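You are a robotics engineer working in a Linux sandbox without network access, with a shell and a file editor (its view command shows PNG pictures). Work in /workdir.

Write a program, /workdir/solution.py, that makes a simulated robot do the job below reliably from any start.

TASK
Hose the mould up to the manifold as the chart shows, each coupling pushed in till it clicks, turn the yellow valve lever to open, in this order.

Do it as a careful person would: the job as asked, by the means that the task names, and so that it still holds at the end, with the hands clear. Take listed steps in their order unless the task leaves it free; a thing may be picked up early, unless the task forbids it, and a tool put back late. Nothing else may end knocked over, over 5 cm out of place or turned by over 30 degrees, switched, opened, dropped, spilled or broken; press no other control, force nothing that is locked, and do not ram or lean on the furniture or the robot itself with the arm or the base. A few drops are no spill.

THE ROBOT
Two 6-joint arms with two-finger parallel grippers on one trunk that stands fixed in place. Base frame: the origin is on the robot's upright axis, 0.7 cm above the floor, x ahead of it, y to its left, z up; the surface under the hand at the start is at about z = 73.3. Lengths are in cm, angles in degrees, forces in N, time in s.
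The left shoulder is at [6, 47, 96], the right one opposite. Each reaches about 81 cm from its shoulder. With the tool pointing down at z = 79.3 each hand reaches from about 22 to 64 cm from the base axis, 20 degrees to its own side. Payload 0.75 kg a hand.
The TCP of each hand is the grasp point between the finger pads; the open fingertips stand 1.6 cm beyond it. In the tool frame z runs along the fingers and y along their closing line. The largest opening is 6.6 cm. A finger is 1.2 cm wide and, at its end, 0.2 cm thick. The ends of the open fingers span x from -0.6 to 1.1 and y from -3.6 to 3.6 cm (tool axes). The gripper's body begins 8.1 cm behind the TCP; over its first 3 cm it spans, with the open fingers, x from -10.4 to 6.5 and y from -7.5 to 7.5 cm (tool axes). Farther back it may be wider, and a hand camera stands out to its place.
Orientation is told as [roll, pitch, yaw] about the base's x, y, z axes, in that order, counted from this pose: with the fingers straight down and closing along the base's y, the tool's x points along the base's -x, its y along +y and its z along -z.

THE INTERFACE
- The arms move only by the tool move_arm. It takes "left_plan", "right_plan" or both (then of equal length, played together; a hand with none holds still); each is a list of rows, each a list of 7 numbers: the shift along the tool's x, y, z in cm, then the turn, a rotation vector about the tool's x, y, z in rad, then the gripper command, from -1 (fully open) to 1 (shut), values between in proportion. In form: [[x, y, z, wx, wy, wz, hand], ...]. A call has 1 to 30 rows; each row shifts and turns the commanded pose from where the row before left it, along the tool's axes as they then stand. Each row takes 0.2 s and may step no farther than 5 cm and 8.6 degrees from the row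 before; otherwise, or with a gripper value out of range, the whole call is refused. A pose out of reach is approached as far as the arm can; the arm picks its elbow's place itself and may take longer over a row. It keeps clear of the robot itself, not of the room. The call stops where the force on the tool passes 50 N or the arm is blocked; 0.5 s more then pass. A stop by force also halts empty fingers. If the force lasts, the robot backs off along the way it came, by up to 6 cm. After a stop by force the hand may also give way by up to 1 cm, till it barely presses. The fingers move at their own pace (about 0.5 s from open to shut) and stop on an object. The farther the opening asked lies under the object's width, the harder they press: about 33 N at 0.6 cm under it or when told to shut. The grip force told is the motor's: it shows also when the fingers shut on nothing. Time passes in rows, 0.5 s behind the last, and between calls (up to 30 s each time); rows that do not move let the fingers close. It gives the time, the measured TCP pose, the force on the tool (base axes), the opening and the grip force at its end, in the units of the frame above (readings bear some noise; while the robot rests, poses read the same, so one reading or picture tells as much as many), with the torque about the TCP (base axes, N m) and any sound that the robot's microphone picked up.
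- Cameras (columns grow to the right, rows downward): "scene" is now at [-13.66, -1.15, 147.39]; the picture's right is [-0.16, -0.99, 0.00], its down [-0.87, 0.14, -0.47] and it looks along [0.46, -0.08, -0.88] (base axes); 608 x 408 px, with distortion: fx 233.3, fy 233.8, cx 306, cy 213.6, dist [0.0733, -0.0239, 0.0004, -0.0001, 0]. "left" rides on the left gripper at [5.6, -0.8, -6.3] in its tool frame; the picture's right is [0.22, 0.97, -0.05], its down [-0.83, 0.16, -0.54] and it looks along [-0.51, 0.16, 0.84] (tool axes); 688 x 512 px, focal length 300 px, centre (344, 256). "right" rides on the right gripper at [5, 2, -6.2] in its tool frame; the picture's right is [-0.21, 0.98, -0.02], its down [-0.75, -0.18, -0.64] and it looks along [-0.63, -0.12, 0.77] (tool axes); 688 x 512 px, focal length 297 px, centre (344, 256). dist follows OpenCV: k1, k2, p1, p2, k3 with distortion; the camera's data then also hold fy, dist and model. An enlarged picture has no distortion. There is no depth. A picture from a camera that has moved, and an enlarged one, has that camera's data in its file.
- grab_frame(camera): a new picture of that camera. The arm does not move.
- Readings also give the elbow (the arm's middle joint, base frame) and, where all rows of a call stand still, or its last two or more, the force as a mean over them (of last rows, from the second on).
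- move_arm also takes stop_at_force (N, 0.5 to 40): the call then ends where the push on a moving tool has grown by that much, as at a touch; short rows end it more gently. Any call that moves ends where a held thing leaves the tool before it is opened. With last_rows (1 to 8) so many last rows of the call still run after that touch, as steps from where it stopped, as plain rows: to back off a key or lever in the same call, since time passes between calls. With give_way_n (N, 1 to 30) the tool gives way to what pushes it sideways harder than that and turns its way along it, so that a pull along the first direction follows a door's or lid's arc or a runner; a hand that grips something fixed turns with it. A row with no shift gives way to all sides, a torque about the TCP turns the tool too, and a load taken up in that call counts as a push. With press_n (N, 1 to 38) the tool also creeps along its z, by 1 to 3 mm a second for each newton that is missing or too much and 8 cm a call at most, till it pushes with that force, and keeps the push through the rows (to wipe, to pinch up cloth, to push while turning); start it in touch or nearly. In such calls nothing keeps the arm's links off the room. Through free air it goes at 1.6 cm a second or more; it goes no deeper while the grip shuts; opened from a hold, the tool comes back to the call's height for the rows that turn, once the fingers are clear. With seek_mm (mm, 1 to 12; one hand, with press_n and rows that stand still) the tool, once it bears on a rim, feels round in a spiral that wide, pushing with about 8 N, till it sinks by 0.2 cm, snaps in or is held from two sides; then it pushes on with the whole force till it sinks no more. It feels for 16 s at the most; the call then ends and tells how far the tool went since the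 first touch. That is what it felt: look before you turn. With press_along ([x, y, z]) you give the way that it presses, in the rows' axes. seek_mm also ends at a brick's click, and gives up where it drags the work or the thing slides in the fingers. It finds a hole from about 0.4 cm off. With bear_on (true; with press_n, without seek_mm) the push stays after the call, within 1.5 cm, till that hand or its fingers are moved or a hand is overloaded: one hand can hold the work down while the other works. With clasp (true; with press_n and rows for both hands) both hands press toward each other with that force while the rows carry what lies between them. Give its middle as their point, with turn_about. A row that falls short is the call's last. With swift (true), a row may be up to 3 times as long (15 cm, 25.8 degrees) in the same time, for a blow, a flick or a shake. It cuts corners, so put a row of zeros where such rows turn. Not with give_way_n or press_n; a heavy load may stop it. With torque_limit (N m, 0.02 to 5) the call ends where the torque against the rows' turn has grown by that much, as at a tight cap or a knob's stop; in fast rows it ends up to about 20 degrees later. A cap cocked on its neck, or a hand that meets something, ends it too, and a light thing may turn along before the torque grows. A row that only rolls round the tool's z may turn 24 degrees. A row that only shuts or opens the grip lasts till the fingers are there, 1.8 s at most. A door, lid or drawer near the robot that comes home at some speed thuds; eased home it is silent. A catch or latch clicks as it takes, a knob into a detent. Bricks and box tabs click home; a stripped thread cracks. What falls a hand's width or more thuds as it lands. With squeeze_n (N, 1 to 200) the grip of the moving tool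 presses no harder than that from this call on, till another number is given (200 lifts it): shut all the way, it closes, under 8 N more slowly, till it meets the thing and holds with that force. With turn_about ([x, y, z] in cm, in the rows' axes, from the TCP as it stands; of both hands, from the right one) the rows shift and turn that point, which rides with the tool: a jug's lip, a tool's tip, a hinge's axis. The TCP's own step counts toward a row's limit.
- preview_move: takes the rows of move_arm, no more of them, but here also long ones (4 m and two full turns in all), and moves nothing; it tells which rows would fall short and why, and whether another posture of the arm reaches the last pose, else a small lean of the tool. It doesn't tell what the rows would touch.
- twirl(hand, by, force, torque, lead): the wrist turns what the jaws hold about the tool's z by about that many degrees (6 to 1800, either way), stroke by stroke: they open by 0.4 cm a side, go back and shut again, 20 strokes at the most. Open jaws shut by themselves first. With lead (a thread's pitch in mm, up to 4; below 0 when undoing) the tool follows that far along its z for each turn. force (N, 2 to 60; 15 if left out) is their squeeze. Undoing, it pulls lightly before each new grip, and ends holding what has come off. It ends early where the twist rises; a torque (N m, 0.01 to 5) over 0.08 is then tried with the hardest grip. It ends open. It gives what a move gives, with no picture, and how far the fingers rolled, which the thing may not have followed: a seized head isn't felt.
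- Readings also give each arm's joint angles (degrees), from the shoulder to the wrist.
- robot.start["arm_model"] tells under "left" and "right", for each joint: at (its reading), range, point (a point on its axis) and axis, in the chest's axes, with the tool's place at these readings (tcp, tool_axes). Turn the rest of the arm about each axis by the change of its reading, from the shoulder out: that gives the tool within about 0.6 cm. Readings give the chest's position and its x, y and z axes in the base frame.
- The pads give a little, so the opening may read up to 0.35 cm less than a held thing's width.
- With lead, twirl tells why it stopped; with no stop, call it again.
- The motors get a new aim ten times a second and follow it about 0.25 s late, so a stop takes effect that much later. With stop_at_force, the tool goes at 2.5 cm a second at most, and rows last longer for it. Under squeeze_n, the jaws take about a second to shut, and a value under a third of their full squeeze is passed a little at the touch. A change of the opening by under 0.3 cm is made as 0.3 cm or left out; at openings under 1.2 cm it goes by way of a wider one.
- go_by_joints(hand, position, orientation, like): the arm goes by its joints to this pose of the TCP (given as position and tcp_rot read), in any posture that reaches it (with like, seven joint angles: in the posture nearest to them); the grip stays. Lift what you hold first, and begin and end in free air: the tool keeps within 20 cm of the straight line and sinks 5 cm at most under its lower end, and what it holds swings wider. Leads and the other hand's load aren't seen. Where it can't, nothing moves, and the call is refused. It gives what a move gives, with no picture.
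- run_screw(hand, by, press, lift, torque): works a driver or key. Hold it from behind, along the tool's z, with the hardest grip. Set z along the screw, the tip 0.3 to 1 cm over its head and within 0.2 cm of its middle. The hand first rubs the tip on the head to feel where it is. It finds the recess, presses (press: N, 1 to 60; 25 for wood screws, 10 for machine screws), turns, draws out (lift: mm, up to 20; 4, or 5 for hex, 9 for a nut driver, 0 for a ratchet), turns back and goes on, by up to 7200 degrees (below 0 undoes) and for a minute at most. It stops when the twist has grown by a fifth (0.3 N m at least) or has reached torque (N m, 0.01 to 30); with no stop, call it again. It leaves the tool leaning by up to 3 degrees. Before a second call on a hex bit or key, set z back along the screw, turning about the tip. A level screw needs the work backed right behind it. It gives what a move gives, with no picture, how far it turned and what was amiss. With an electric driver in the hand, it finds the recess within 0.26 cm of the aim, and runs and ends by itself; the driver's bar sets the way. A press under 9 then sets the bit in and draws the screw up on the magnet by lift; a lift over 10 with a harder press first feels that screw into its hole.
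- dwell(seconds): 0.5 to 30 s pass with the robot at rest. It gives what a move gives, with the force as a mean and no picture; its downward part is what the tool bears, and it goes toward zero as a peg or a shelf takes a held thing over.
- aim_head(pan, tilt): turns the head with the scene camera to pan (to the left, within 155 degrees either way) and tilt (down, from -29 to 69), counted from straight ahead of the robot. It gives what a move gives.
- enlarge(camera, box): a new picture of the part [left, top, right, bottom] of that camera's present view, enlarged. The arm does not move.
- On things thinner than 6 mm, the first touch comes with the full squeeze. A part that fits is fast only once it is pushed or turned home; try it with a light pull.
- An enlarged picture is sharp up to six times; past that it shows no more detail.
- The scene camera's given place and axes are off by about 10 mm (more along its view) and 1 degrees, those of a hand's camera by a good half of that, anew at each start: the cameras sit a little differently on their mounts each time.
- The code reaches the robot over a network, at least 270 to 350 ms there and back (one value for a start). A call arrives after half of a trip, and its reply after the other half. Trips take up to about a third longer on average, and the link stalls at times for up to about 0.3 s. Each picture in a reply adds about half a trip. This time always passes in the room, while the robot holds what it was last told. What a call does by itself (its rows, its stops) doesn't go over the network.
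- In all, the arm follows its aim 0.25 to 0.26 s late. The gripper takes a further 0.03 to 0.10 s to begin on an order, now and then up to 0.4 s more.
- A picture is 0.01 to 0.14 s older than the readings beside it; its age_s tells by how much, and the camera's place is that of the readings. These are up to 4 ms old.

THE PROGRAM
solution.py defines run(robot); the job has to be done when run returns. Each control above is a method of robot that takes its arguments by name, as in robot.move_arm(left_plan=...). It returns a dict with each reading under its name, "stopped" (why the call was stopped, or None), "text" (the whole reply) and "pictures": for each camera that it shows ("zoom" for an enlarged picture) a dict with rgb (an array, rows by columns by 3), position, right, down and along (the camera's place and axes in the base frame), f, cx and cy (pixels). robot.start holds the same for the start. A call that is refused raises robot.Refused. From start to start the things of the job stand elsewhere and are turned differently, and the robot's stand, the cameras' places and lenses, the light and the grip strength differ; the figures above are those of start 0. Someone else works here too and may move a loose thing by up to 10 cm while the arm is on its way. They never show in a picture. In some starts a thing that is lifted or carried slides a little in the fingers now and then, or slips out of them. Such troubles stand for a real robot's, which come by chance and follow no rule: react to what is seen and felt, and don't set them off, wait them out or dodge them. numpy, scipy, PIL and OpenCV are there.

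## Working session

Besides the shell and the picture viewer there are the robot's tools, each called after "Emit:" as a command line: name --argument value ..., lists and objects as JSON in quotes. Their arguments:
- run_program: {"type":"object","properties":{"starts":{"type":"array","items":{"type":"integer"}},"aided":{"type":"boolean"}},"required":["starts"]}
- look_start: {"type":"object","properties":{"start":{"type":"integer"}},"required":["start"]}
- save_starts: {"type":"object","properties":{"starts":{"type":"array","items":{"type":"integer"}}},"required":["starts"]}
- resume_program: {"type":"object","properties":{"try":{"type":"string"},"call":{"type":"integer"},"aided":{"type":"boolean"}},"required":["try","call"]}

Start 0 reads:
time: 0.0
left_position: [27.68, 8.35, 105.62]
left_tcp_rot: [1.0, 0.5, -0.2]
left_wrist_force: [0.2, 0.3, 0.3]
left_torque: [-0.03, 0.0, 0.02]
left_opening: 6.6
left_grasp_force: 0.0
left_joint angles: [60.7, 17.8, 0.0, 66.8, 0.0, 96.6, 60.5]
left_elbow: [13.21, 34.1, 122.77]
right_position: [32.21, -14.35, 105.75]
right_tcp_rot: [-0.6, 0.6, 0.3]
right_wrist_force: [-0.2, 0.0, 0.0]
right_torque: [-0.03, 0.01, -0.02]
right_opening: 6.6
right_grasp_force: 0.1
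right_joint angles: [51.2, 12.3, 0.0, 74.5, 0.1, 94.1, 50.8]
right_elbow: [13.69, -37.5, 123.99]
chest position: [-0.01, 0.0, 96.01]
chest axes: [[1.0, 0.0, 0.0], [0.0, 1.0, 0.0], [0.0, 0.0, 1.0]]
head pan, tilt: [-9.3, 62.1]
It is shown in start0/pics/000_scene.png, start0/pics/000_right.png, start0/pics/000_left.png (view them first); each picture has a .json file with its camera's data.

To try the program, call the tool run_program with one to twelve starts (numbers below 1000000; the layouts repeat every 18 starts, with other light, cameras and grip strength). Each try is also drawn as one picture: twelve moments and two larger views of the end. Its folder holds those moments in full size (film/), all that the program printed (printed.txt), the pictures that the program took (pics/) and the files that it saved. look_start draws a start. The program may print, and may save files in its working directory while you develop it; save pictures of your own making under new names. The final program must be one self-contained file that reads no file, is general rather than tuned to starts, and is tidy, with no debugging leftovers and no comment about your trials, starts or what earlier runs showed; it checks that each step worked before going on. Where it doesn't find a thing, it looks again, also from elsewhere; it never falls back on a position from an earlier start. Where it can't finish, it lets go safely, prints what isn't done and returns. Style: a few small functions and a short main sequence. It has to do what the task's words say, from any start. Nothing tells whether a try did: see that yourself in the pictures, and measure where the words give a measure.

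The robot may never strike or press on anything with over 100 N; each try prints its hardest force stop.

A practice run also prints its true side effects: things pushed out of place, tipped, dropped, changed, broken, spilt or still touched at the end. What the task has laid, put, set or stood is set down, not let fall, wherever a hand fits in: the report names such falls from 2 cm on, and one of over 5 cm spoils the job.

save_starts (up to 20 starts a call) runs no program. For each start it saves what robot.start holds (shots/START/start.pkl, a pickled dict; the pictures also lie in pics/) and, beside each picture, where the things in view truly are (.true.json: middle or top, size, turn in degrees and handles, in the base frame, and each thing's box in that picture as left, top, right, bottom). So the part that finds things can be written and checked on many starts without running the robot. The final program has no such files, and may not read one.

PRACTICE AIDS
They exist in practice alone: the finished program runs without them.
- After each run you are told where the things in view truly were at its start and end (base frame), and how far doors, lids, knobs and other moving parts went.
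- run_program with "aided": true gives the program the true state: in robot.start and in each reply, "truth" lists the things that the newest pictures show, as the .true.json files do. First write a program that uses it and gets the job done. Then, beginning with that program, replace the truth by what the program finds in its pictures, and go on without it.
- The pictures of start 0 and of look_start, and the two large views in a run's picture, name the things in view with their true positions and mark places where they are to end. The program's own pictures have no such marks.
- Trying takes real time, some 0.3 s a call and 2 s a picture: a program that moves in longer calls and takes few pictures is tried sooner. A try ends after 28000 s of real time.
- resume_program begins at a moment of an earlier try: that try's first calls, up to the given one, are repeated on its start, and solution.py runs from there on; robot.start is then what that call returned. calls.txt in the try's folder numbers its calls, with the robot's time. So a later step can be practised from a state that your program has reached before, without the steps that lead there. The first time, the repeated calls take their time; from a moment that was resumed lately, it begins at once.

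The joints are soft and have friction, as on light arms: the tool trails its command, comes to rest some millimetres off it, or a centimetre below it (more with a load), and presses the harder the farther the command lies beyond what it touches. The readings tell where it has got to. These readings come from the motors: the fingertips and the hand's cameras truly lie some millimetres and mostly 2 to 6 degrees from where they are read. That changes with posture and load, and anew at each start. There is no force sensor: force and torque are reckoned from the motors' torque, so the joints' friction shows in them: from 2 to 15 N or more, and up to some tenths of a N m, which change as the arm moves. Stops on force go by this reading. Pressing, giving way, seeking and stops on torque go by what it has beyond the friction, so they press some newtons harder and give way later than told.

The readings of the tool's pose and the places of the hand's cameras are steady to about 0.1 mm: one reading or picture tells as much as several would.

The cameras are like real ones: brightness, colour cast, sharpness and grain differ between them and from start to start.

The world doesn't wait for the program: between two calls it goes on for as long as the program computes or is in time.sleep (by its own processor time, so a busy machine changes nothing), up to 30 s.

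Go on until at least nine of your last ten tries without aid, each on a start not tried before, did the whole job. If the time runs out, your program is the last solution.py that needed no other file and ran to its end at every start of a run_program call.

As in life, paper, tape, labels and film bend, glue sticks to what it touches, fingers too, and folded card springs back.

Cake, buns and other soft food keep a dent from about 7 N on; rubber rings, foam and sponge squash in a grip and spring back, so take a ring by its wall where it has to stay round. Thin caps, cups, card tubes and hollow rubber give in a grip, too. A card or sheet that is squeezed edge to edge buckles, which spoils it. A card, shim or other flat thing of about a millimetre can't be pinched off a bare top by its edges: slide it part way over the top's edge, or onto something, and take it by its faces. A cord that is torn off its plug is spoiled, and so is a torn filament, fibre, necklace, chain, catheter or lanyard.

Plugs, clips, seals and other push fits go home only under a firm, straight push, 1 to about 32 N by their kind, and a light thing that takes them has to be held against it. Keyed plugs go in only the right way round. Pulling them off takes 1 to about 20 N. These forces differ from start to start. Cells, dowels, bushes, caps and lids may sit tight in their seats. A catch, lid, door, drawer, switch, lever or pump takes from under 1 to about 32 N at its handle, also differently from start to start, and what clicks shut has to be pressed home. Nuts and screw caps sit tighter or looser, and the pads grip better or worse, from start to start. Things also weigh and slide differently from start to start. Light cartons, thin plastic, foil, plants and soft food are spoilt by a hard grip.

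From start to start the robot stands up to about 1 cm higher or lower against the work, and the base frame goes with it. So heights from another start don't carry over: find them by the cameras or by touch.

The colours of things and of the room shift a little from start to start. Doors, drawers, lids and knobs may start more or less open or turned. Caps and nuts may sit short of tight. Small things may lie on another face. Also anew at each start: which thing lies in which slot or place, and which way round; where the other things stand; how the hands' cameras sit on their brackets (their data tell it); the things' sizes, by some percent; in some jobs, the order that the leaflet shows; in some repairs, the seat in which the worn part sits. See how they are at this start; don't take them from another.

```bash
cd /workdir; ls -laR . | head -50; cat start0/pics/*.json; nproc; free -g; python -V; pip list 2>/dev/null
```

```text
.:
total 16
drwxr-xr-x  4 agent agent 4096 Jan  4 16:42 .
drwxr-xr-x 22 root  root  4096 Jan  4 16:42 ..
drwxr-xr-x  2 agent agent 4096 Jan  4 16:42 pics
drwxr-xr-x  3 agent agent 4096 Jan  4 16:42 start0

./pics:
total 8
drwxr-xr-x 2 agent agent 4096 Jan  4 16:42 .
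drwxr-xr-x 4 agent agent 4096 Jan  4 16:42 ..

./start0:
total 12
drwxr-xr-x 3 agent agent 4096 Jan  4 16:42 .
drwxr-xr-x 4 agent agent 4096 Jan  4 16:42 ..
drwxr-xr-x 2 agent agent 4096 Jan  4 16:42 pics

./start0/pics:
total 1340
drwxr-xr-x 2 agent agent   4096 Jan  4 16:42 .
drwxr-xr-x 3 agent agent   4096 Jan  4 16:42 ..
-rw-r--r-- 1 agent agent    194 Jan  1  1970 000_left.json
-rw-r--r-- 1 agent agent 515513 Jan  1  1970 000_left.png
-rw-r--r-- 1 agent agent    197 Jan  1  1970 000_right.json
-rw-r--r-- 1 agent agent 496829 Jan  1  1970 000_right.png
-rw-r--r-- 1 agent agent    276 Jan  1  1970 000_scene.json
-rw-r--r-- 1 agent agent 333996 Jan  1  1970 000_scene.png
{"position": [22.15, 7.37, 112.0], "right": [-0.2147, 0.9743, 0.0686], "down": [0.8351, 0.1467, 0.5302], "along": [0.5066, 0.1711, -0.8451], "f": 299.5, "cx": 344.0, "cy": 256.0, "age_s": 0.085}{"position": [27.3, -12.34, 111.86], "right": [0.2094, 0.9778, 0.0095], "down": [0.7586, -0.1685, 0.6295], "along": [0.6171, -0.1247, -0.7769], "f": 296.7, "cx": 344.0, "cy": 256.0, "age_s": 0.107}{"position": [-13.66, -1.15, 147.39], "right": [-0.1612, -0.9869, 0.0], "down": [-0.8721, 0.1424, -0.4681], "along": [0.462, -0.0755, -0.8837], "f": 233.3, "cx": 306.0, "cy": 213.6, "fy": 233.8, "dist": [0.0733, -0.0239, 0.0004, -0.0001, 0], "model": "radial", "age_s": 0.087}2
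               total        used        free      shared  buff/cache   available
Mem:               3           0           3           0           0           3
Swap:              0           0           0
Python 3.13.15
```

View /workdir/start0/pics/000_scene.png

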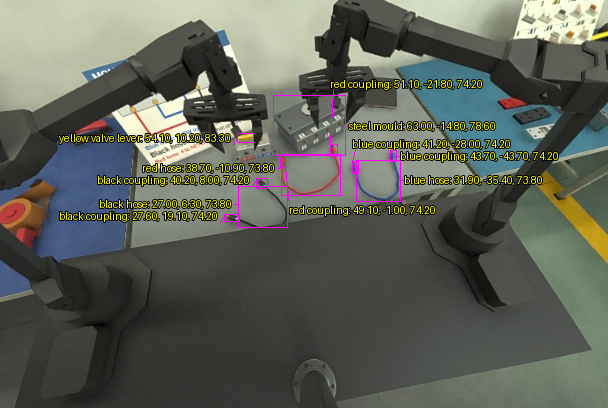

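View /workdir/start0/pics/000_right.png

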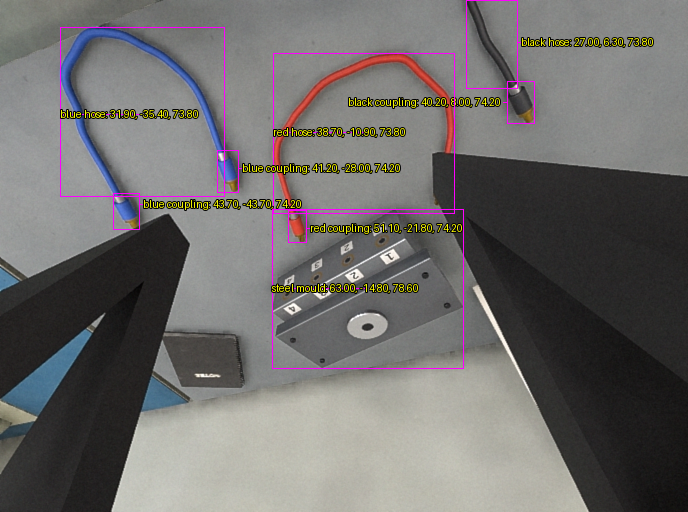

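View /workdir/start0/pics/000_left.png

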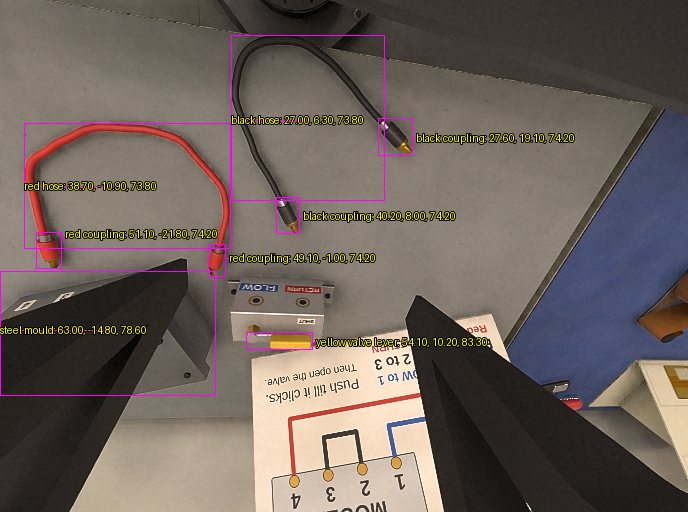

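Emit:
save_starts --starts '[0,1,2,3,4,5,6,7,8,9,10,11,12,13,14,15,16,17,18,19]'

```text
shots/0: start.pkl, pics/000_scene.true.json, pics/000_right.true.json, pics/000_left.true.json
shots/1: start.pkl, pics/000_scene.true.json, pics/000_right.true.json, pics/000_left.true.json
shots/2: start.pkl, pics/000_scene.true.json, pics/000_right.true.json, pics/000_left.true.json
shots/3: start.pkl, pics/000_scene.true.json, pics/000_right.true.json, pics/000_left.true.json
shots/4: start.pkl, pics/000_scene.true.json, pics/000_right.true.json, pics/000_left.true.json
shots/5: start.pkl, pics/000_scene.true.json, pics/000_right.true.json, pics/000_left.true.json
shots/6: start.pkl, pics/000_scene.true.json, pics/000_right.true.json, pics/000_left.true.json
shots/7: start.pkl, pics/000_scene.true.json, pics/000_right.true.json, pics/000_left.true.json
shots/8: start.pkl, pics/000_scene.true.json, pics/000_right.true.json, pics/000_left.true.json
shots/9: start.pkl, pics/000_scene.true.json, pics/000_right.true.json, pics/000_left.true.json
shots/10: start.pkl, pics/000_scene.true.json, pics/000_right.true.json, pics/000_left.true.json
shots/11: start.pkl, pics/000_scene.true.json, pics/000_right.true.json, pics/000_left.true.json
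shots/12: start.pkl, pics/000_scene.true.json, pics/000_right.true.json, pics/000_left.true.json
shots/13: start.pkl, pics/000_scene.true.json, pics/000_right.true.json, pics/000_left.true.json
shots/14: start.pkl, pics/000_scene.true.json, pics/000_right.true.json, pics/000_left.true.json
shots/15: start.pkl, pics/000_scene.true.json, pics/000_right.true.json, pics/000_left.true.json
shots/16: start.pkl, pics/000_scene.true.json, pics/000_right.true.json, pics/000_left.true.json
shots/17: start.pkl, pics/000_scene.true.json, pics/000_right.true.json, pics/000_left.true.json
shots/18: start.pkl, pics/000_scene.true.json, pics/000_right.true.json, pics/000_left.true.json
shots/19: start.pkl, pics/000_scene.true.json, pics/000_right.true.json, pics/000_left.true.json
```

Emit:
look_start --start 1

```text
time: 0.0
left_position: [31.78, 15.38, 105.65]
left_tcp_rot: [0.6, 0.7, -0.1]
left_wrist_force: [0.3, 0.7, -0.8]
left_torque: [-0.06, -0.02, 0.0]
left_opening: 6.6
left_grasp_force: 0.1
left_joint angles: [50.8, 10.1, 0.0, 77.7, 0.2, 93.1, 50.6]
left_elbow: [13.01, 38.39, 124.51]
right_position: [26.59, -11.28, 111.02]
right_tcp_rot: [-0.7, 0.5, 0.3]
right_wrist_force: [-0.1, -0.1, 0.4]
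right_torque: [-0.01, 0.0, -0.04]
right_opening: 6.6
right_grasp_force: 0.1
right_joint angles: [60.0, 12.6, 0.0, 64.0, 0.1, 104.3, 59.8]
right_elbow: [12.19, -36.31, 124.01]
chest position: [0.0, 0.0, 96.01]
chest axes: [[1.0, 0.0003, 0.0], [-0.0003, 1.0, 0.0], [0.0, 0.0, 1.0]]
head pan, tilt: [6.4, 42.0]
pictures: runs/002_start1/pics/000_scene.png, runs/002_start1/pics/000_right.png, runs/002_start1/pics/000_left.png
```

```bash
cd /workdir; ls shots/0 shots/0/pics; cat shots/0/pics/000_scene.true.json; echo; python -c "
import pickle
d=pickle.load(open('shots/0/start.pkl','rb'))
for k,v in d.items():
    if k=='pictures':
        for c,p in v.items(): print(c,{a:(b if a!='rgb' else b.shape) for a,b in p.items()})
    else: print(k,repr(v))
import cv2,scipy,numpy,PIL
print(cv2.__version__,scipy.__version__,numpy.__version__,PIL.__version__)
"; python -c "import matplotlib" ; python -c "import mujoco"; python -c "import torch"; python -c "import sklearn"; which gcc; fc-list | head
```

```text
shots/0:
pics
start.pkl

shots/0/pics:
000_left.json
000_left.png
000_left.true.json
000_right.json
000_right.png
000_right.true.json
000_scene.json
000_scene.png
000_scene.true.json
{"time_s": 0.0, "things": [{"name": "black hose", "centre": [27.0, 6.3, 73.8], "corners": [[38.2, 6.8, 74.2], [26.4, 17.0, 74.2], [21.2, 6.1, 73.7], [27.6, 0.6, 73.7]], "top_z": 74.2, "box": [238, 186, 287, 227]}, {"name": "black coupling", "centre": [27.6, 19.1, 74.2], "size": [1.8, 1.8, 5.2], "yaw": -30.0, "tilt": 90, "foot_top_z": [73.3, 75.1], "box": [224, 214, 239, 221]}, {"name": "black coupling", "centre": [40.2, 8.0, 74.2], "size": [1.8, 1.8, 5.2], "yaw": -58.0, "tilt": 90, "foot_top_z": [73.3, 75.1], "box": [256, 178, 267, 188]}, {"name": "red hose", "centre": [38.7, -10.9, 73.8], "corners":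 [[48.7, -21.8, 74.2], [46.7, -0.6, 74.2], [33.9, -4.4, 73.7], [39.0, -20.8, 73.7]], "top_z": 74.2, "box": [281, 154, 340, 195]}, {"name": "red coupling", "centre": [49.1, -1.0, 74.2], "size": [1.8, 1.8, 5.2], "yaw": -100.0, "tilt": 90, "foot_top_z": [73.3, 75.1], "box": [280, 155, 285, 167]}, {"name": "red coupling", "centre": [51.1, -21.8, 74.2], "size": [1.8, 1.8, 5.2], "yaw": -90.0, "tilt": 90, "foot_top_z": [73.3, 75.1], "box": [330, 144, 337, 156]}, {"name": "blue hose", "centre": [31.9, -35.4, 73.8], "corners": [[41.3, -43.3, 74.2], [38.8, -27.7, 74.2], [26.3, -32.0, 73.7], [28.3, -40.2, 73.7]], "top_z": 74.2, "box": [356, 160, 400, 201]}, {"name": "blue coupling", "centre": [41.2, -28.0, 74.2], "size": [1.8, 1.8, 5.2], "yaw": -95.0, "tilt": 90, "foot_top_z": [73.3, 75.1], "box": [352, 161, 358, 173]}, {"name": "blue coupling", "centre": [43.7, -43.7, 74.2], "size": [1.8, 1.8, 5.2], "yaw": -99.0, "tilt": 90, "foot_top_z": [73.3, 75.1], "box": [390, 150, 396, 161]}, {"name": "yellow valve lever", "centre": [54.1, 10.2, 83.3], "handles": [[54.0, 11.1, 83.4]], "moves": "turns", "axis": [0.0, 0.0, -1.0], "pivot": [54.5, 5.7, 82.6], "now": 0.0, "shut_open": [0.0, 90.0], "box": [237, 133, 253, 142]}, {"name": "steel mould", "centre": [63.0, -14.8, 78.6], "size": [26.0, 15.0, 10.6], "yaw": -66.0, "tilt": 0, "foot_top_z": [73.3, 83.9], "box": [273, 95, 345, 155]}]}
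stopped None
text 'time: 0.0\nleft_position: [27.68, 8.35, 105.62]\nleft_tcp_rot: [1.0, 0.5, -0.2]\nleft_wrist_force: [0.2, 0.3, 0.3]\nleft_torque: [-0.03, 0.0, 0.02]\nleft_opening: 6.6\nleft_grasp_force: 0.0\nleft_joint angles: [60.7, 17.8, 0.0, 66.8, 0.0, 96.6, 60.5]\nleft_elbow: [13.21, 34.1, 122.77]\nright_position: [32.21, -14.35, 105.75]\nright_tcp_rot: [-0.6, 0.6, 0.3]\nright_wrist_force: [-0.2, 0.0, 0.0]\nright_torque: [-0.03, 0.01, -0.02]\nright_opening: 6.6\nright_grasp_force: 0.1\nright_joint angles: [51.2, 12.3, 0.0, 74.5, 0.1, 94.1, 50.8]\nright_elbow: [13.69, -37.5, 123.99]\nchest position: [-0.01, 0.0, 96.01]\nchest axes: [[1.0, 0.0, 0.0], [0.0, 1.0, 0.0], [0.0, 0.0, 1.0]]\nhead pan, tilt: [-9.3, 62.1]'
time 0.0
left_position [27.68, 8.35, 105.62]
left_tcp_rot [1.0, 0.5, -0.2]
left_wrist_force [0.2, 0.3, 0.3]
left_torque [-0.03, 0.0, 0.02]
left_opening 6.6
left_grasp_force 0.0
left_joint angles [60.7, 17.8, 0.0, 66.8, 0.0, 96.6, 60.5]
left_elbow [13.21, 34.1, 122.77]
right_position [32.21, -14.35, 105.75]
right_tcp_rot [-0.6, 0.6, 0.3]
right_wrist_force [-0.2, 0.0, 0.0]
right_torque [-0.03, 0.01, -0.02]
right_opening 6.6
right_grasp_force 0.1
right_joint angles [51.2, 12.3, 0.0, 74.5, 0.1, 94.1, 50.8]
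right_elbow [13.69, -37.5, 123.99]
chest position [-0.01, 0.0, 96.01]
chest axes [[1.0, 0.0, 0.0], [0.0, 1.0, 0.0], [0.0, 0.0, 1.0]]
head pan, tilt [-9.3, 62.1]
scene {'position': array([-13.66,  -1.15, 147.39]), 'right': array([-0.1612, -0.9869,  0.    ]), 'down': array([-0.8721,  0.1424, -0.4681]), 'along': array([ 0.462 , -0.0755, -0.8837]), 'f': 233.3, 'cx': 306.0, 'cy': 213.6, 'fy': 233.8, 'dist': array([ 0.0733, -0.0239,  0.0004, -0.0001,  0.    ]), 'model': 'radial', 'age_s': 0.087, 'rgb': (408, 608, 3)}
right {'position': array([ 27.3 , -12.34, 111.86]), 'right': array([0.2094, 0.9778, 0.0095]), 'down': array([ 0.7586, -0.1685,  0.6295]), 'along': array([ 0.6171, -0.1247, -0.7769]), 'f': 296.7, 'cx': 344.0, 'cy': 256.0, 'age_s': 0.107, 'rgb': (512, 688, 3)}
left {'position': array([ 22.15,   7.37, 112.  ]), 'right': array([-0.2147,  0.9743,  0.0686]), 'down': array([0.8351, 0.1467, 0.5302]), 'along': array([ 0.5066,  0.1711, -0.8451]), 'f': 299.5, 'cx': 344.0, 'cy': 256.0, 'age_s': 0.085, 'rgb': (512, 688, 3)}
arm_model {'left': {'at': [60.74, 17.77, 0.0, 66.81, -0.03, 96.56, 60.51], 'range': [[-175.0, 175.0], [-104.0, 70.0], [0.0, 0.0], [2.0, 178.0], [-175.0, 175.0], [-105.0, 126.0], [-175.0, 175.0]], 'point': [[6.0, 47.0, -4.8], [6.0, 47.0, 0.0], [6.0, 47.0, 0.0], [13.25, 34.06, 26.75], [22.98, 16.69, 28.64], [27.84, 8.01, 29.58], [27.75, 8.19, 19.11]], 'axis': [[0.0, 0.0, -1.0], [0.8724, 0.4887, 0.0], [0.0, 0.0, 0.0], [0.8724, 0.4887, 0.0], [-0.4865, 0.8685, -0.0944], [0.8724, 0.4888, 0.0006], [0.0092, -0.0176, 0.9998]], 'slides': [False, False, False, False, False, False, False], 'tcp': [27.67, 8.36, 9.61], 'tool_axes': [[-1.0, 0.0031, 0.0085], [0.0032, 0.9998, 0.0176], [-0.0084, 0.0176, -0.9998]]}, 'right': {'at': [51.16, 12.32, 0.0, 74.48, 0.14, 94.09, 50.8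], 'range': [[-175.0, 175.0], [-104.0, 70.0], [0.0, 0.0], [2.0, 178.0], [-175.0, 175.0], [-105.0, 126.0], [-175.0, 175.0]], 'point': [[6.0, -47.0, -4.81], [6.0, -47.0, 0.0], [6.0, -47.0, 0.0], [13.66, -37.48, 28.04], [26.19, -21.93, 29.15], [32.45, -14.15, 29.71], [32.33, -14.26, 19.24]], 'axis': [[0.0, 0.0, 1.0], [-0.7789, 0.6272, 0.0], [0.0, 0.0, 0.0], [-0.7789, 0.6272, 0.0], [0.6262, 0.7777, 0.0558], [-0.779, 0.6271, 0.0025], [-0.0117, -0.0105, -0.9999]], 'slides': [False, False, False, False, False, False, False], 'tcp': [32.22, -14.36, 9.74], 'tool_axes': [[-0.9999, -0.0055, 0.011], [-0.0057, 0.9999, -0.0105], [-0.0109, -0.0105, -0.9999]]}}
4.12.0 1.16.1 2.3.5 12.3.0Traceback (most recent call last):
  File "<string>", line 1, in <module>
    import matplotlib
ModuleNotFoundError: No module named 'matplotlib'
Traceback (most recent call last):
  File "<string>", line 1, in <module>
    import torch
ModuleNotFoundError: No module named 'torch'
Traceback (most recent call last):
  File "<string>", line 1, in <module>
    import sklearn
ModuleNotFoundError: No module named 'sklearn'
which: no gcc in (/usr/local/sbin:/usr/local/bin:/usr/sbin:/usr/bin:/sbin:/bin)
bash: fc-list: command not found
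```

```bash
cd /workdir; mkdir -p tmp; cat > mont.py <<'E'
import sys,cv2,numpy as np
def mont(files,out,cols=3,scale=1.0,rot=False):
    ims=[]
    for f in files:
        im=cv2.imread(f) if isinstance(f,str) else f
        if rot: im=np.ascontiguousarray(im[::-1,::-1])
        if scale!=1: im=cv2.resize(im,None,fx=scale,fy=scale,interpolation=cv2.INTER_AREA if scale<1 else cv2.INTER_CUBIC)
        if isinstance(f,str): cv2.putText(im,f[-30:],(3,12),0,0.4,(0,255,255),1)
        ims.append(im)
    h=max(i.shape[0] for i in ims);w=max(i.shape[1] for i in ims)
    rows=(len(ims)+cols-1)//cols
    M=np.zeros((rows*h,cols*w,3),np.uint8)
    for k,i in enumerate(ims):
        M[k//cols*h:k//cols*h+i.shape[0],k%cols*w:k%cols*w+i.shape[1]]=i
    cv2.imwrite(out,M)
if __name__=='__main__':
    mont(sys.argv[4:],sys.argv[1],int(sys.argv[2]),abs(float(sys.argv[3])),float(sys.argv[3])<0)
E
python mont.py tmp/a.png 3 1 shots/{1,2,3,4,5,6,7,8,9}/pics/000_scene.png;python mont.py tmp/b.png 3 1 shots/{10,11,12,13,14,15,16,17,18}/pics/000_scene.png
```

```text
(no output)
```

View /workdir/tmp/a.png

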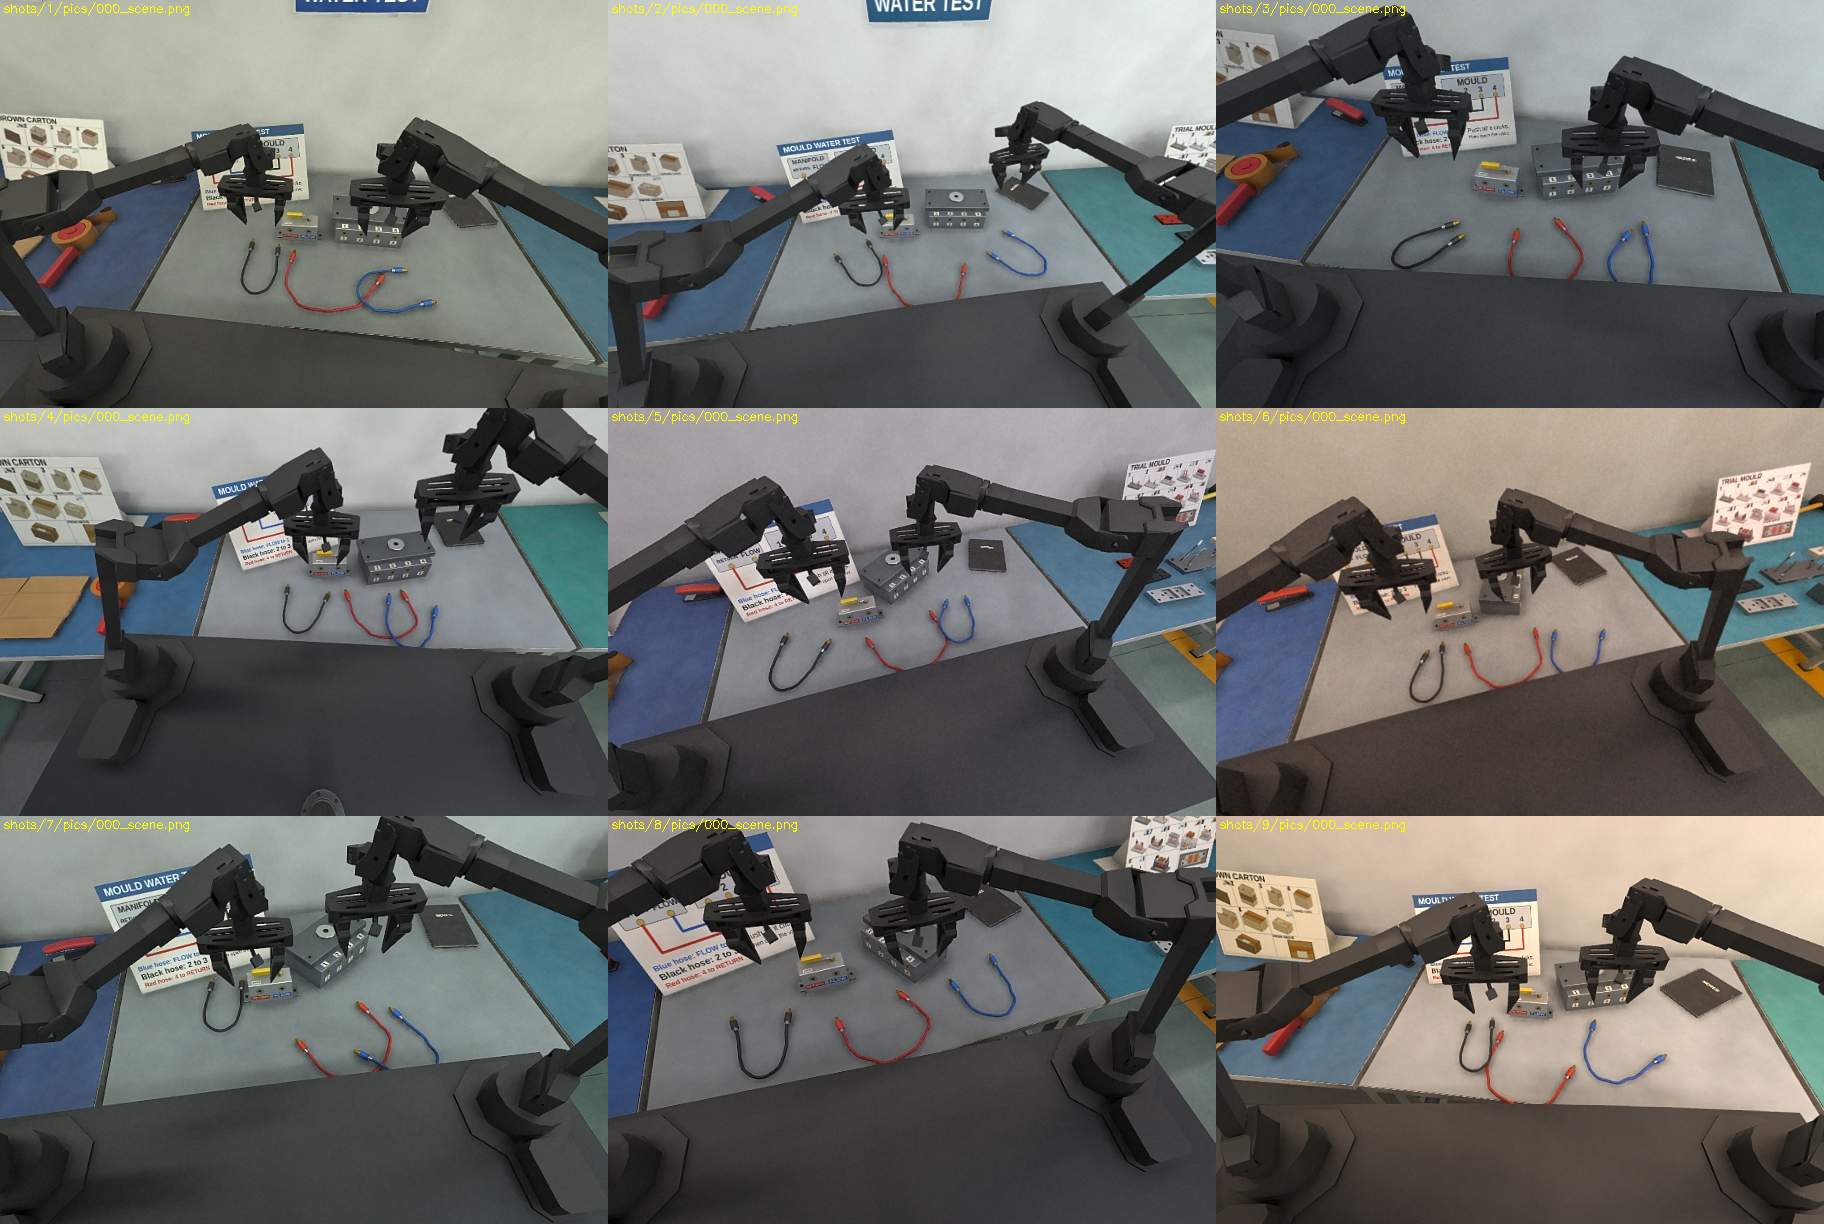

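View /workdir/tmp/b.png

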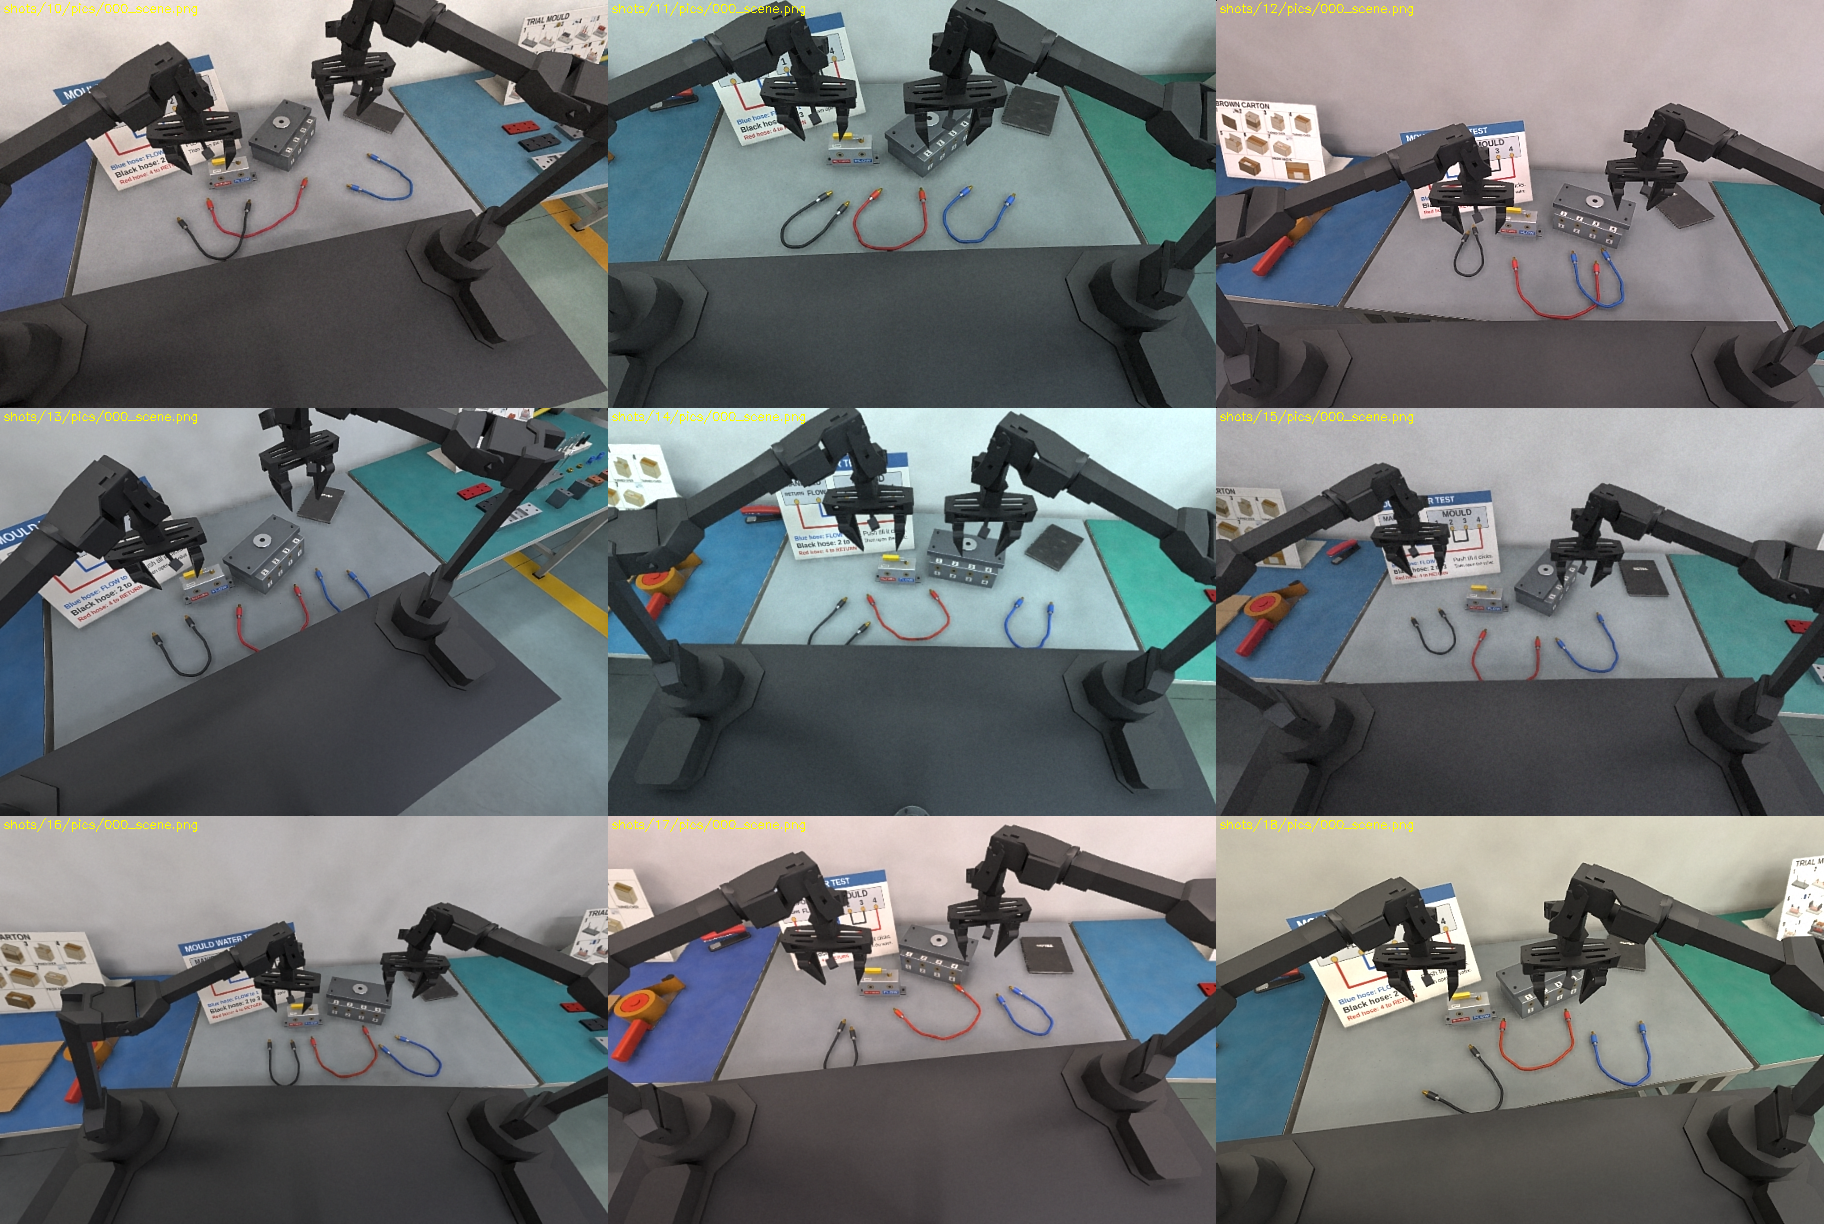

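```bash
cd /workdir; cat > tab.py <<'E'
import json,sys
for s in sys.argv[1:]:
    T={}
    for c in ['scene','left','right']:
        for t in json.load(open(f'shots/{s}/pics/000_{c}.true.json'))['things']:
            T[(t['name'],tuple(t['centre']))]=t
    o=[]
    for (n,c),t in sorted(T.items()):
        if 'coupling' in n: o.append(f"{n[:3]} {c[0]:.0f},{c[1]:.0f},{c[2]:.1f} {t['yaw']+90:.0f}")
        elif 'lever' in n: o.append(f"LEV piv {t['pivot']} h {t['handles']} now {t['now']}")
        elif 'mould' in n: o.append(f"MOULD {c} {t['size']} yaw {t['yaw']+90}")
        elif 'hose' not in n: o.append(str(t))
    print(s,' | '.join(o))
E
python tab.py $(seq 0 19)
```

```text
0 bla 28,19,74.2 60 | bla 40,8,74.2 32 | blu 41,-28,74.2 -5 | blu 44,-44,74.2 -9 | red 49,-1,74.2 -10 | red 51,-22,74.2 0 | MOULD (63.0, -14.8, 78.6) [26.0, 15.0, 10.6] yaw 24.0 | LEV piv [54.5, 5.7, 82.6] h [[54.0, 11.1, 83.4]] now 0.0
1 bla 47,16,74.1 7 | bla 48,25,74.1 0 | blu 34,-31,74.1 -71 | blu 44,-24,74.1 -81 | red 40,-18,74.1 -36 | red 45,10,74.1 -8 | LEV piv [55.5, 6.2, 82.5] h [[55.3, 11.6, 83.3]] now 0.0
2 bla 43,23,75.4 33 | bla 48,11,75.4 23 | blu 36,-35,75.4 38 | blu 45,-45,75.4 42 | red 32,-23,75.4 -25 | red 39,5,75.4 10 | MOULD (59.0, -26.0, 79.8) [26.0, 15.0, 10.6] yaw -9.0 | LEV piv [52.7, -4.3, 83.8] h [[53.1, 1.1, 84.6]] now 0.0
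3 bla 32,24,74.1 -48 | bla 37,26,74.1 -65 | blu 36,-23,74.1 -40 | blu 38,-29,74.1 -1 | red 34,7,74.1 -10 | red 38,-5,74.1 39 | MOULD (57.0, -9.2, 78.5) [26.0, 15.0, 10.6] yaw 11.0 | LEV piv [51.1, 11.0, 82.4] h [[51.7, 16.4, 83.2]] now 0.0
4 bla 40,2,74.9 -20 | bla 43,17,74.9 2 | blu 36,-36,74.9 -18 | blu 40,-20,74.9 -8 | red 41,-5,74.9 17 | red 42,-26,74.9 23 | LEV piv [53.0, -1.2, 83.3] h [[52.6, 4.1, 84.1]] now 0.0
5 bla 38,18,74.9 -35 | bla 44,31,74.9 -19 | blu 43,-34,74.9 -7 | blu 44,-26,75.0 -35 | red 35,4,74.9 22 | red 40,-20,74.9 10 | MOULD (62.3, -11.4, 79.3) [26.0, 15.0, 10.6] yaw 35.0 | LEV piv [46.5, 2.3, 83.3] h [[46.5, 7.7, 84.1]] now 0.0
6 bla 39,20,74.9 -29 | bla 41,14,74.9 -4 | blu 32,-42,74.9 -38 | blu 36,-25,74.9 -28 | red 38,6,74.9 11 | red 39,-18,74.9 -7 | LEV piv [51.8, 5.6, 83.3] h [[51.8, 11.0, 84.1]] now 0.0
7 bla 57,7,74.4 -6 | bla 57,17,74.4 -12 | blu 27,-23,74.5 47 | blu 39,-36,74.4 28 | red 32,-8,74.4 28 | red 42,-27,74.4 28 | LEV piv [51.9, -4.5, 82.8] h [[51.7, 0.9, 83.6]] now 0.0
8 bla 41,23,74.2 -7 | bla 42,36,74.2 17 | blu 42,-25,74.2 17 | blu 50,-40,74.2 5 | red 36,9,74.2 15 | red 42,-9,74.2 37 | MOULD (59.8, -13.0, 78.6) [26.0, 15.0, 10.6] yaw -55.0 | LEV piv [53.0, 8.7, 82.6] h [[52.4, 14.1, 83.4]] now 0.0
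9 bla 47,20,75.5 -4 | bla 49,12,75.5 2 | blu 36,-39,75.5 -57 | blu 48,-22,75.5 -23 | red 31,-12,75.5 -34 | red 43,9,75.5 -17 | MOULD (64.5, -23.1, 79.9) [26.0, 15.0, 10.6] yaw 10.0 | LEV piv [54.6, -3.6, 83.8] h [[55.2, 1.8, 84.6]] now 0.0
10 bla 37,21,74.8 29 | bla 39,1,74.8 -18 | blu 38,-35,74.8 52 | blu 50,-47,74.8 37 | red 42,12,74.8 11 | red 44,-20,74.8 -33 | MOULD (64.2, -17.2, 79.2) [26.0, 15.0, 10.6] yaw 50.0 | LEV piv [51.4, 1.0, 83.2] h [[51.2, 6.4, 84.0]] now 0.0
11 bla 36,13,74.2 -36 | bla 40,18,74.2 -53 | blu 37,-34,74.2 -40 | blu 40,-22,74.2 -51 | red 39,-10,74.2 4 | red 40,4,74.2 -42 | MOULD (59.5, -13.5, 78.6) [26.0, 15.0, 10.6] yaw 43.0 | LEV piv [54.3, 7.6, 82.6] h [[54.2, 13.0, 83.4]] now 0.0
12 bla 50,20,75.8 -15 | bla 53,18,75.8 19 | blu 42,-16,75.8 2 | blu 43,-26,75.8 18 | red 38,-22,75.8 -7 | red 39,3,75.8 9 | MOULD (56.9, -23.5, 80.2) [26.0, 15.0, 10.6] yaw -25.0 | LEV piv [53.5, -1.2, 84.1] h [[54.1, 4.1, 84.9]] now 0.0
13 bla 40,17,74.7 11 | bla 41,8,74.7 10 | blu 33,-46,74.7 4 | blu 39,-36,74.7 -11 | red 36,-27,74.7 -8 | red 38,-7,74.7 -23 | MOULD (51.8, -23.7, 79.1) [26.0, 15.0, 10.6] yaw 27.0 | LEV piv [50.2, -4.5, 83.0] h [[50.3, 0.9, 83.8]] now 0.0
14 bla 28,16,74.7 -39 | bla 37,25,74.7 -29 | blu 37,-45,74.7 -18 | blu 39,-35,74.7 -39 | red 39,16,74.7 29 | red 42,-6,74.7 33 | MOULD (55.0, -17.0, 79.1) [26.0, 15.0, 10.6] yaw -13.0 | LEV piv [49.2, 3.6, 83.1] h [[49.4, 9.0, 83.9]] now 0.0
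15 bla 45,39,74.1 33 | bla 49,30,74.1 34 | blu 35,-12,74.1 30 | blu 46,-28,74.1 11 | red 35,-5,74.1 -2 | red 39,14,74.1 -19 | MOULD (60.9, -9.7, 78.5) [26.0, 15.0, 10.6] yaw 58.0 | LEV piv [52.3, 10.4, 82.4] h [[52.8, 15.8, 83.2]] now 0.0
16 bla 38,7,75.3 16 | bla 38,16,75.3 9 | blu 36,-28,75.3 37 | blu 41,-35,75.3 65 | red 39,-1,75.3 15 | red 45,-22,75.3 15 | MOULD (58.3, -20.1, 79.7) [26.0, 15.0, 10.6] yaw -15.0 | LEV piv [50.3, 0.2, 83.7] h [[49.9, 5.6, 84.5]] now 0.0
17 bla 33,18,75.3 12 | bla 36,21,75.3 -18 | blu 41,-32,75.3 14 | blu 44,-38,75.3 39 | red 39,3,75.3 37 | red 48,-19,75.3 36 | MOULD (61.3, -13.1, 79.7) [26.0, 15.0, 10.6] yaw -28.0 | LEV piv [50.0, 4.4, 83.7] h [[50.6, 9.8, 84.5]] now 0.0
18 bla 28,19,74.2 59 | bla 40,8,74.2 32 | blu 41,-28,74.2 -6 | blu 44,-44,74.2 -11 | red 49,-1,74.2 -10 | red 51,-22,74.2 0 | LEV piv [54.5, 5.7, 82.6] h [[54.0, 11.1, 83.4]] now 0.0
19 bla 47,16,74.1 6 | bla 48,26,74.1 2 | blu 34,-31,74.1 -74 | blu 43,-24,74.1 -86 | red 40,-18,74.1 -36 | red 45,10,74.1 -11 | MOULD (60.8, -14.6, 78.5) [26.0, 15.0, 10.6] yaw 0.0 | LEV piv [55.5, 6.2, 82.5] h [[55.3, 11.5, 83.3]] now 0.0
```

```bash
cd /workdir; cat > base.py <<'E'
import numpy as np, cv2, pickle
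from scipy.spatial.transform import Rotation as Rot
DOWN = np.diag([-1.0, 1.0, -1.0])
def rpy(r,p,y): return Rot.from_euler('xyz',[r,p,y],degrees=True).as_matrix()@DOWN
class Bot:
    def __init__(s,robot):
        s.r=robot; s.last=robot.start; s.grip={'left':-1,'right':-1}; s.n=0; s.log=[]
    def pose(s,h):
        return np.array(s.last[h+'_position']), rpy(*s.last[h+'_tcp_rot'])
    def show(s,h,tag=''):
        l=s.last
        print(tag,h,l['time'],l[h+'_position'],l[h+'_tcp_rot'],'F',l[h+'_wrist_force'],'op',l[h+'_opening'],l['stopped'],list(l.get('pictures',{})))
    def rows(s,h,p,R,step=3,ang=7,frm=None):
        p0,R0=frm or s.pose(h); p=np.array(p,float)
        w=Rot.from_matrix(R0.T@R).as_rotvec()
        n=int(max(1,np.ceil(np.linalg.norm(p-p0)/step),np.ceil(np.degrees(np.linalg.norm(w))/ang)))
        out=[]
        for i in range(n):
            Ri=R0@Rot.from_rotvec(w*i/n).as_matrix()
            out.append([*map(float,Ri.T@(p-p0)/n),*map(float,w/n),s.grip[h]])
        return out
    def go(s,h,p,R,step=3,frm=None,**k):
        rows=s.rows(h,p,R,step,frm=frm)
        for i in range(0,len(rows),30):
            s.last=s.r.move_arm(**{h+'_plan':rows[i:i+30]},**k)
        s.show(h,f'go {np.round(p,2)}')
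    def raw(s,h,rows,**k):
        s.last=s.r.move_arm(**{h+'_plan':[list(map(float,r))+[s.grip[h]] for r in rows]},**k); s.show(h,f'raw {np.round(np.sum(rows,0),2)}')
E
cat > e1.py <<'E'
def run(robot):
    b=Bot(robot)
    print(robot.start.get('truth'))
    b.go('left',[30,35,105],rpy(0,0,0))
    print(b.last['text'], b.last.keys())
    b.go('right',[30,-35,105],rpy(0,0,0))
    r=robot.aim_head(pan=0,tilt=45); print(r['text'],list(r['pictures']))
    r=robot.grab_frame(camera='scene'); print(r['text'],r.keys())
    r=robot.enlarge(camera='scene',box=[180,100,420,300]); print(r['text'],{k:(v if k!='rgb' else v.shape) for k,v in r['pictures']['zoom'].items()})
    r=robot.enlarge(camera='scene',box=[270,160,380,230]); print(r['text'],{k:(v if k!='rgb' else v.shape) for k,v in r['pictures']['zoom'].items()})
    a=np.radians(24); u=np.array([np.cos(a),np.sin(a),0])
    c=np.array([63,-14.8,81])
    b.go('right',c-u*20+[0,0,5],rpy(0,0,24))
    for i in range(3): b.raw('right',[[0]*6])
    r=robot.grab_frame(camera='right')
    b.go('right',c-u*13,rpy(0,0,24))
    r=robot.grab_frame(camera='right')
    r=robot.enlarge(camera='right',box=[172,128,516,384]); print(r['text'],{k:(v if k!='rgb' else v.shape) for k,v in r['pictures']['zoom'].items()})
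    for i in range(6): b.raw('right',[[0,0.2,0,0,0,0]])
    for i in range(8): b.raw('right',[[0,-0.2,0,0,0,0]])
    for i in range(8): b.raw('right',[[0,0,-0.2,0,0,0]])
    for i in range(8): b.raw('right',[[0,0,0.2,0,0,0]])
    for i in range(8): b.raw('right',[[0.2,0,0,0,0,0]])
    for i in range(8): b.raw('right',[[-0.2,0,0,0,0,0]])
    b.go('right',[41.2,-28,80],rpy(0,0,-5))
    r=robot.grab_frame(camera='right')
    r=robot.enlarge(camera='right',box=[172,0,516,256])
    b.go('left',[40,8,90],rpy(0,0,5))
    r=robot.grab_frame(camera='left')
    b.go('left',[45,8,81],rpy(0,0,5))
    r=robot.grab_frame(camera='left')
    r=robot.enlarge(camera='left',box=[172,128,516,384])
E
cat base.py e1.py > solution.py
```

```text
(no output)
```

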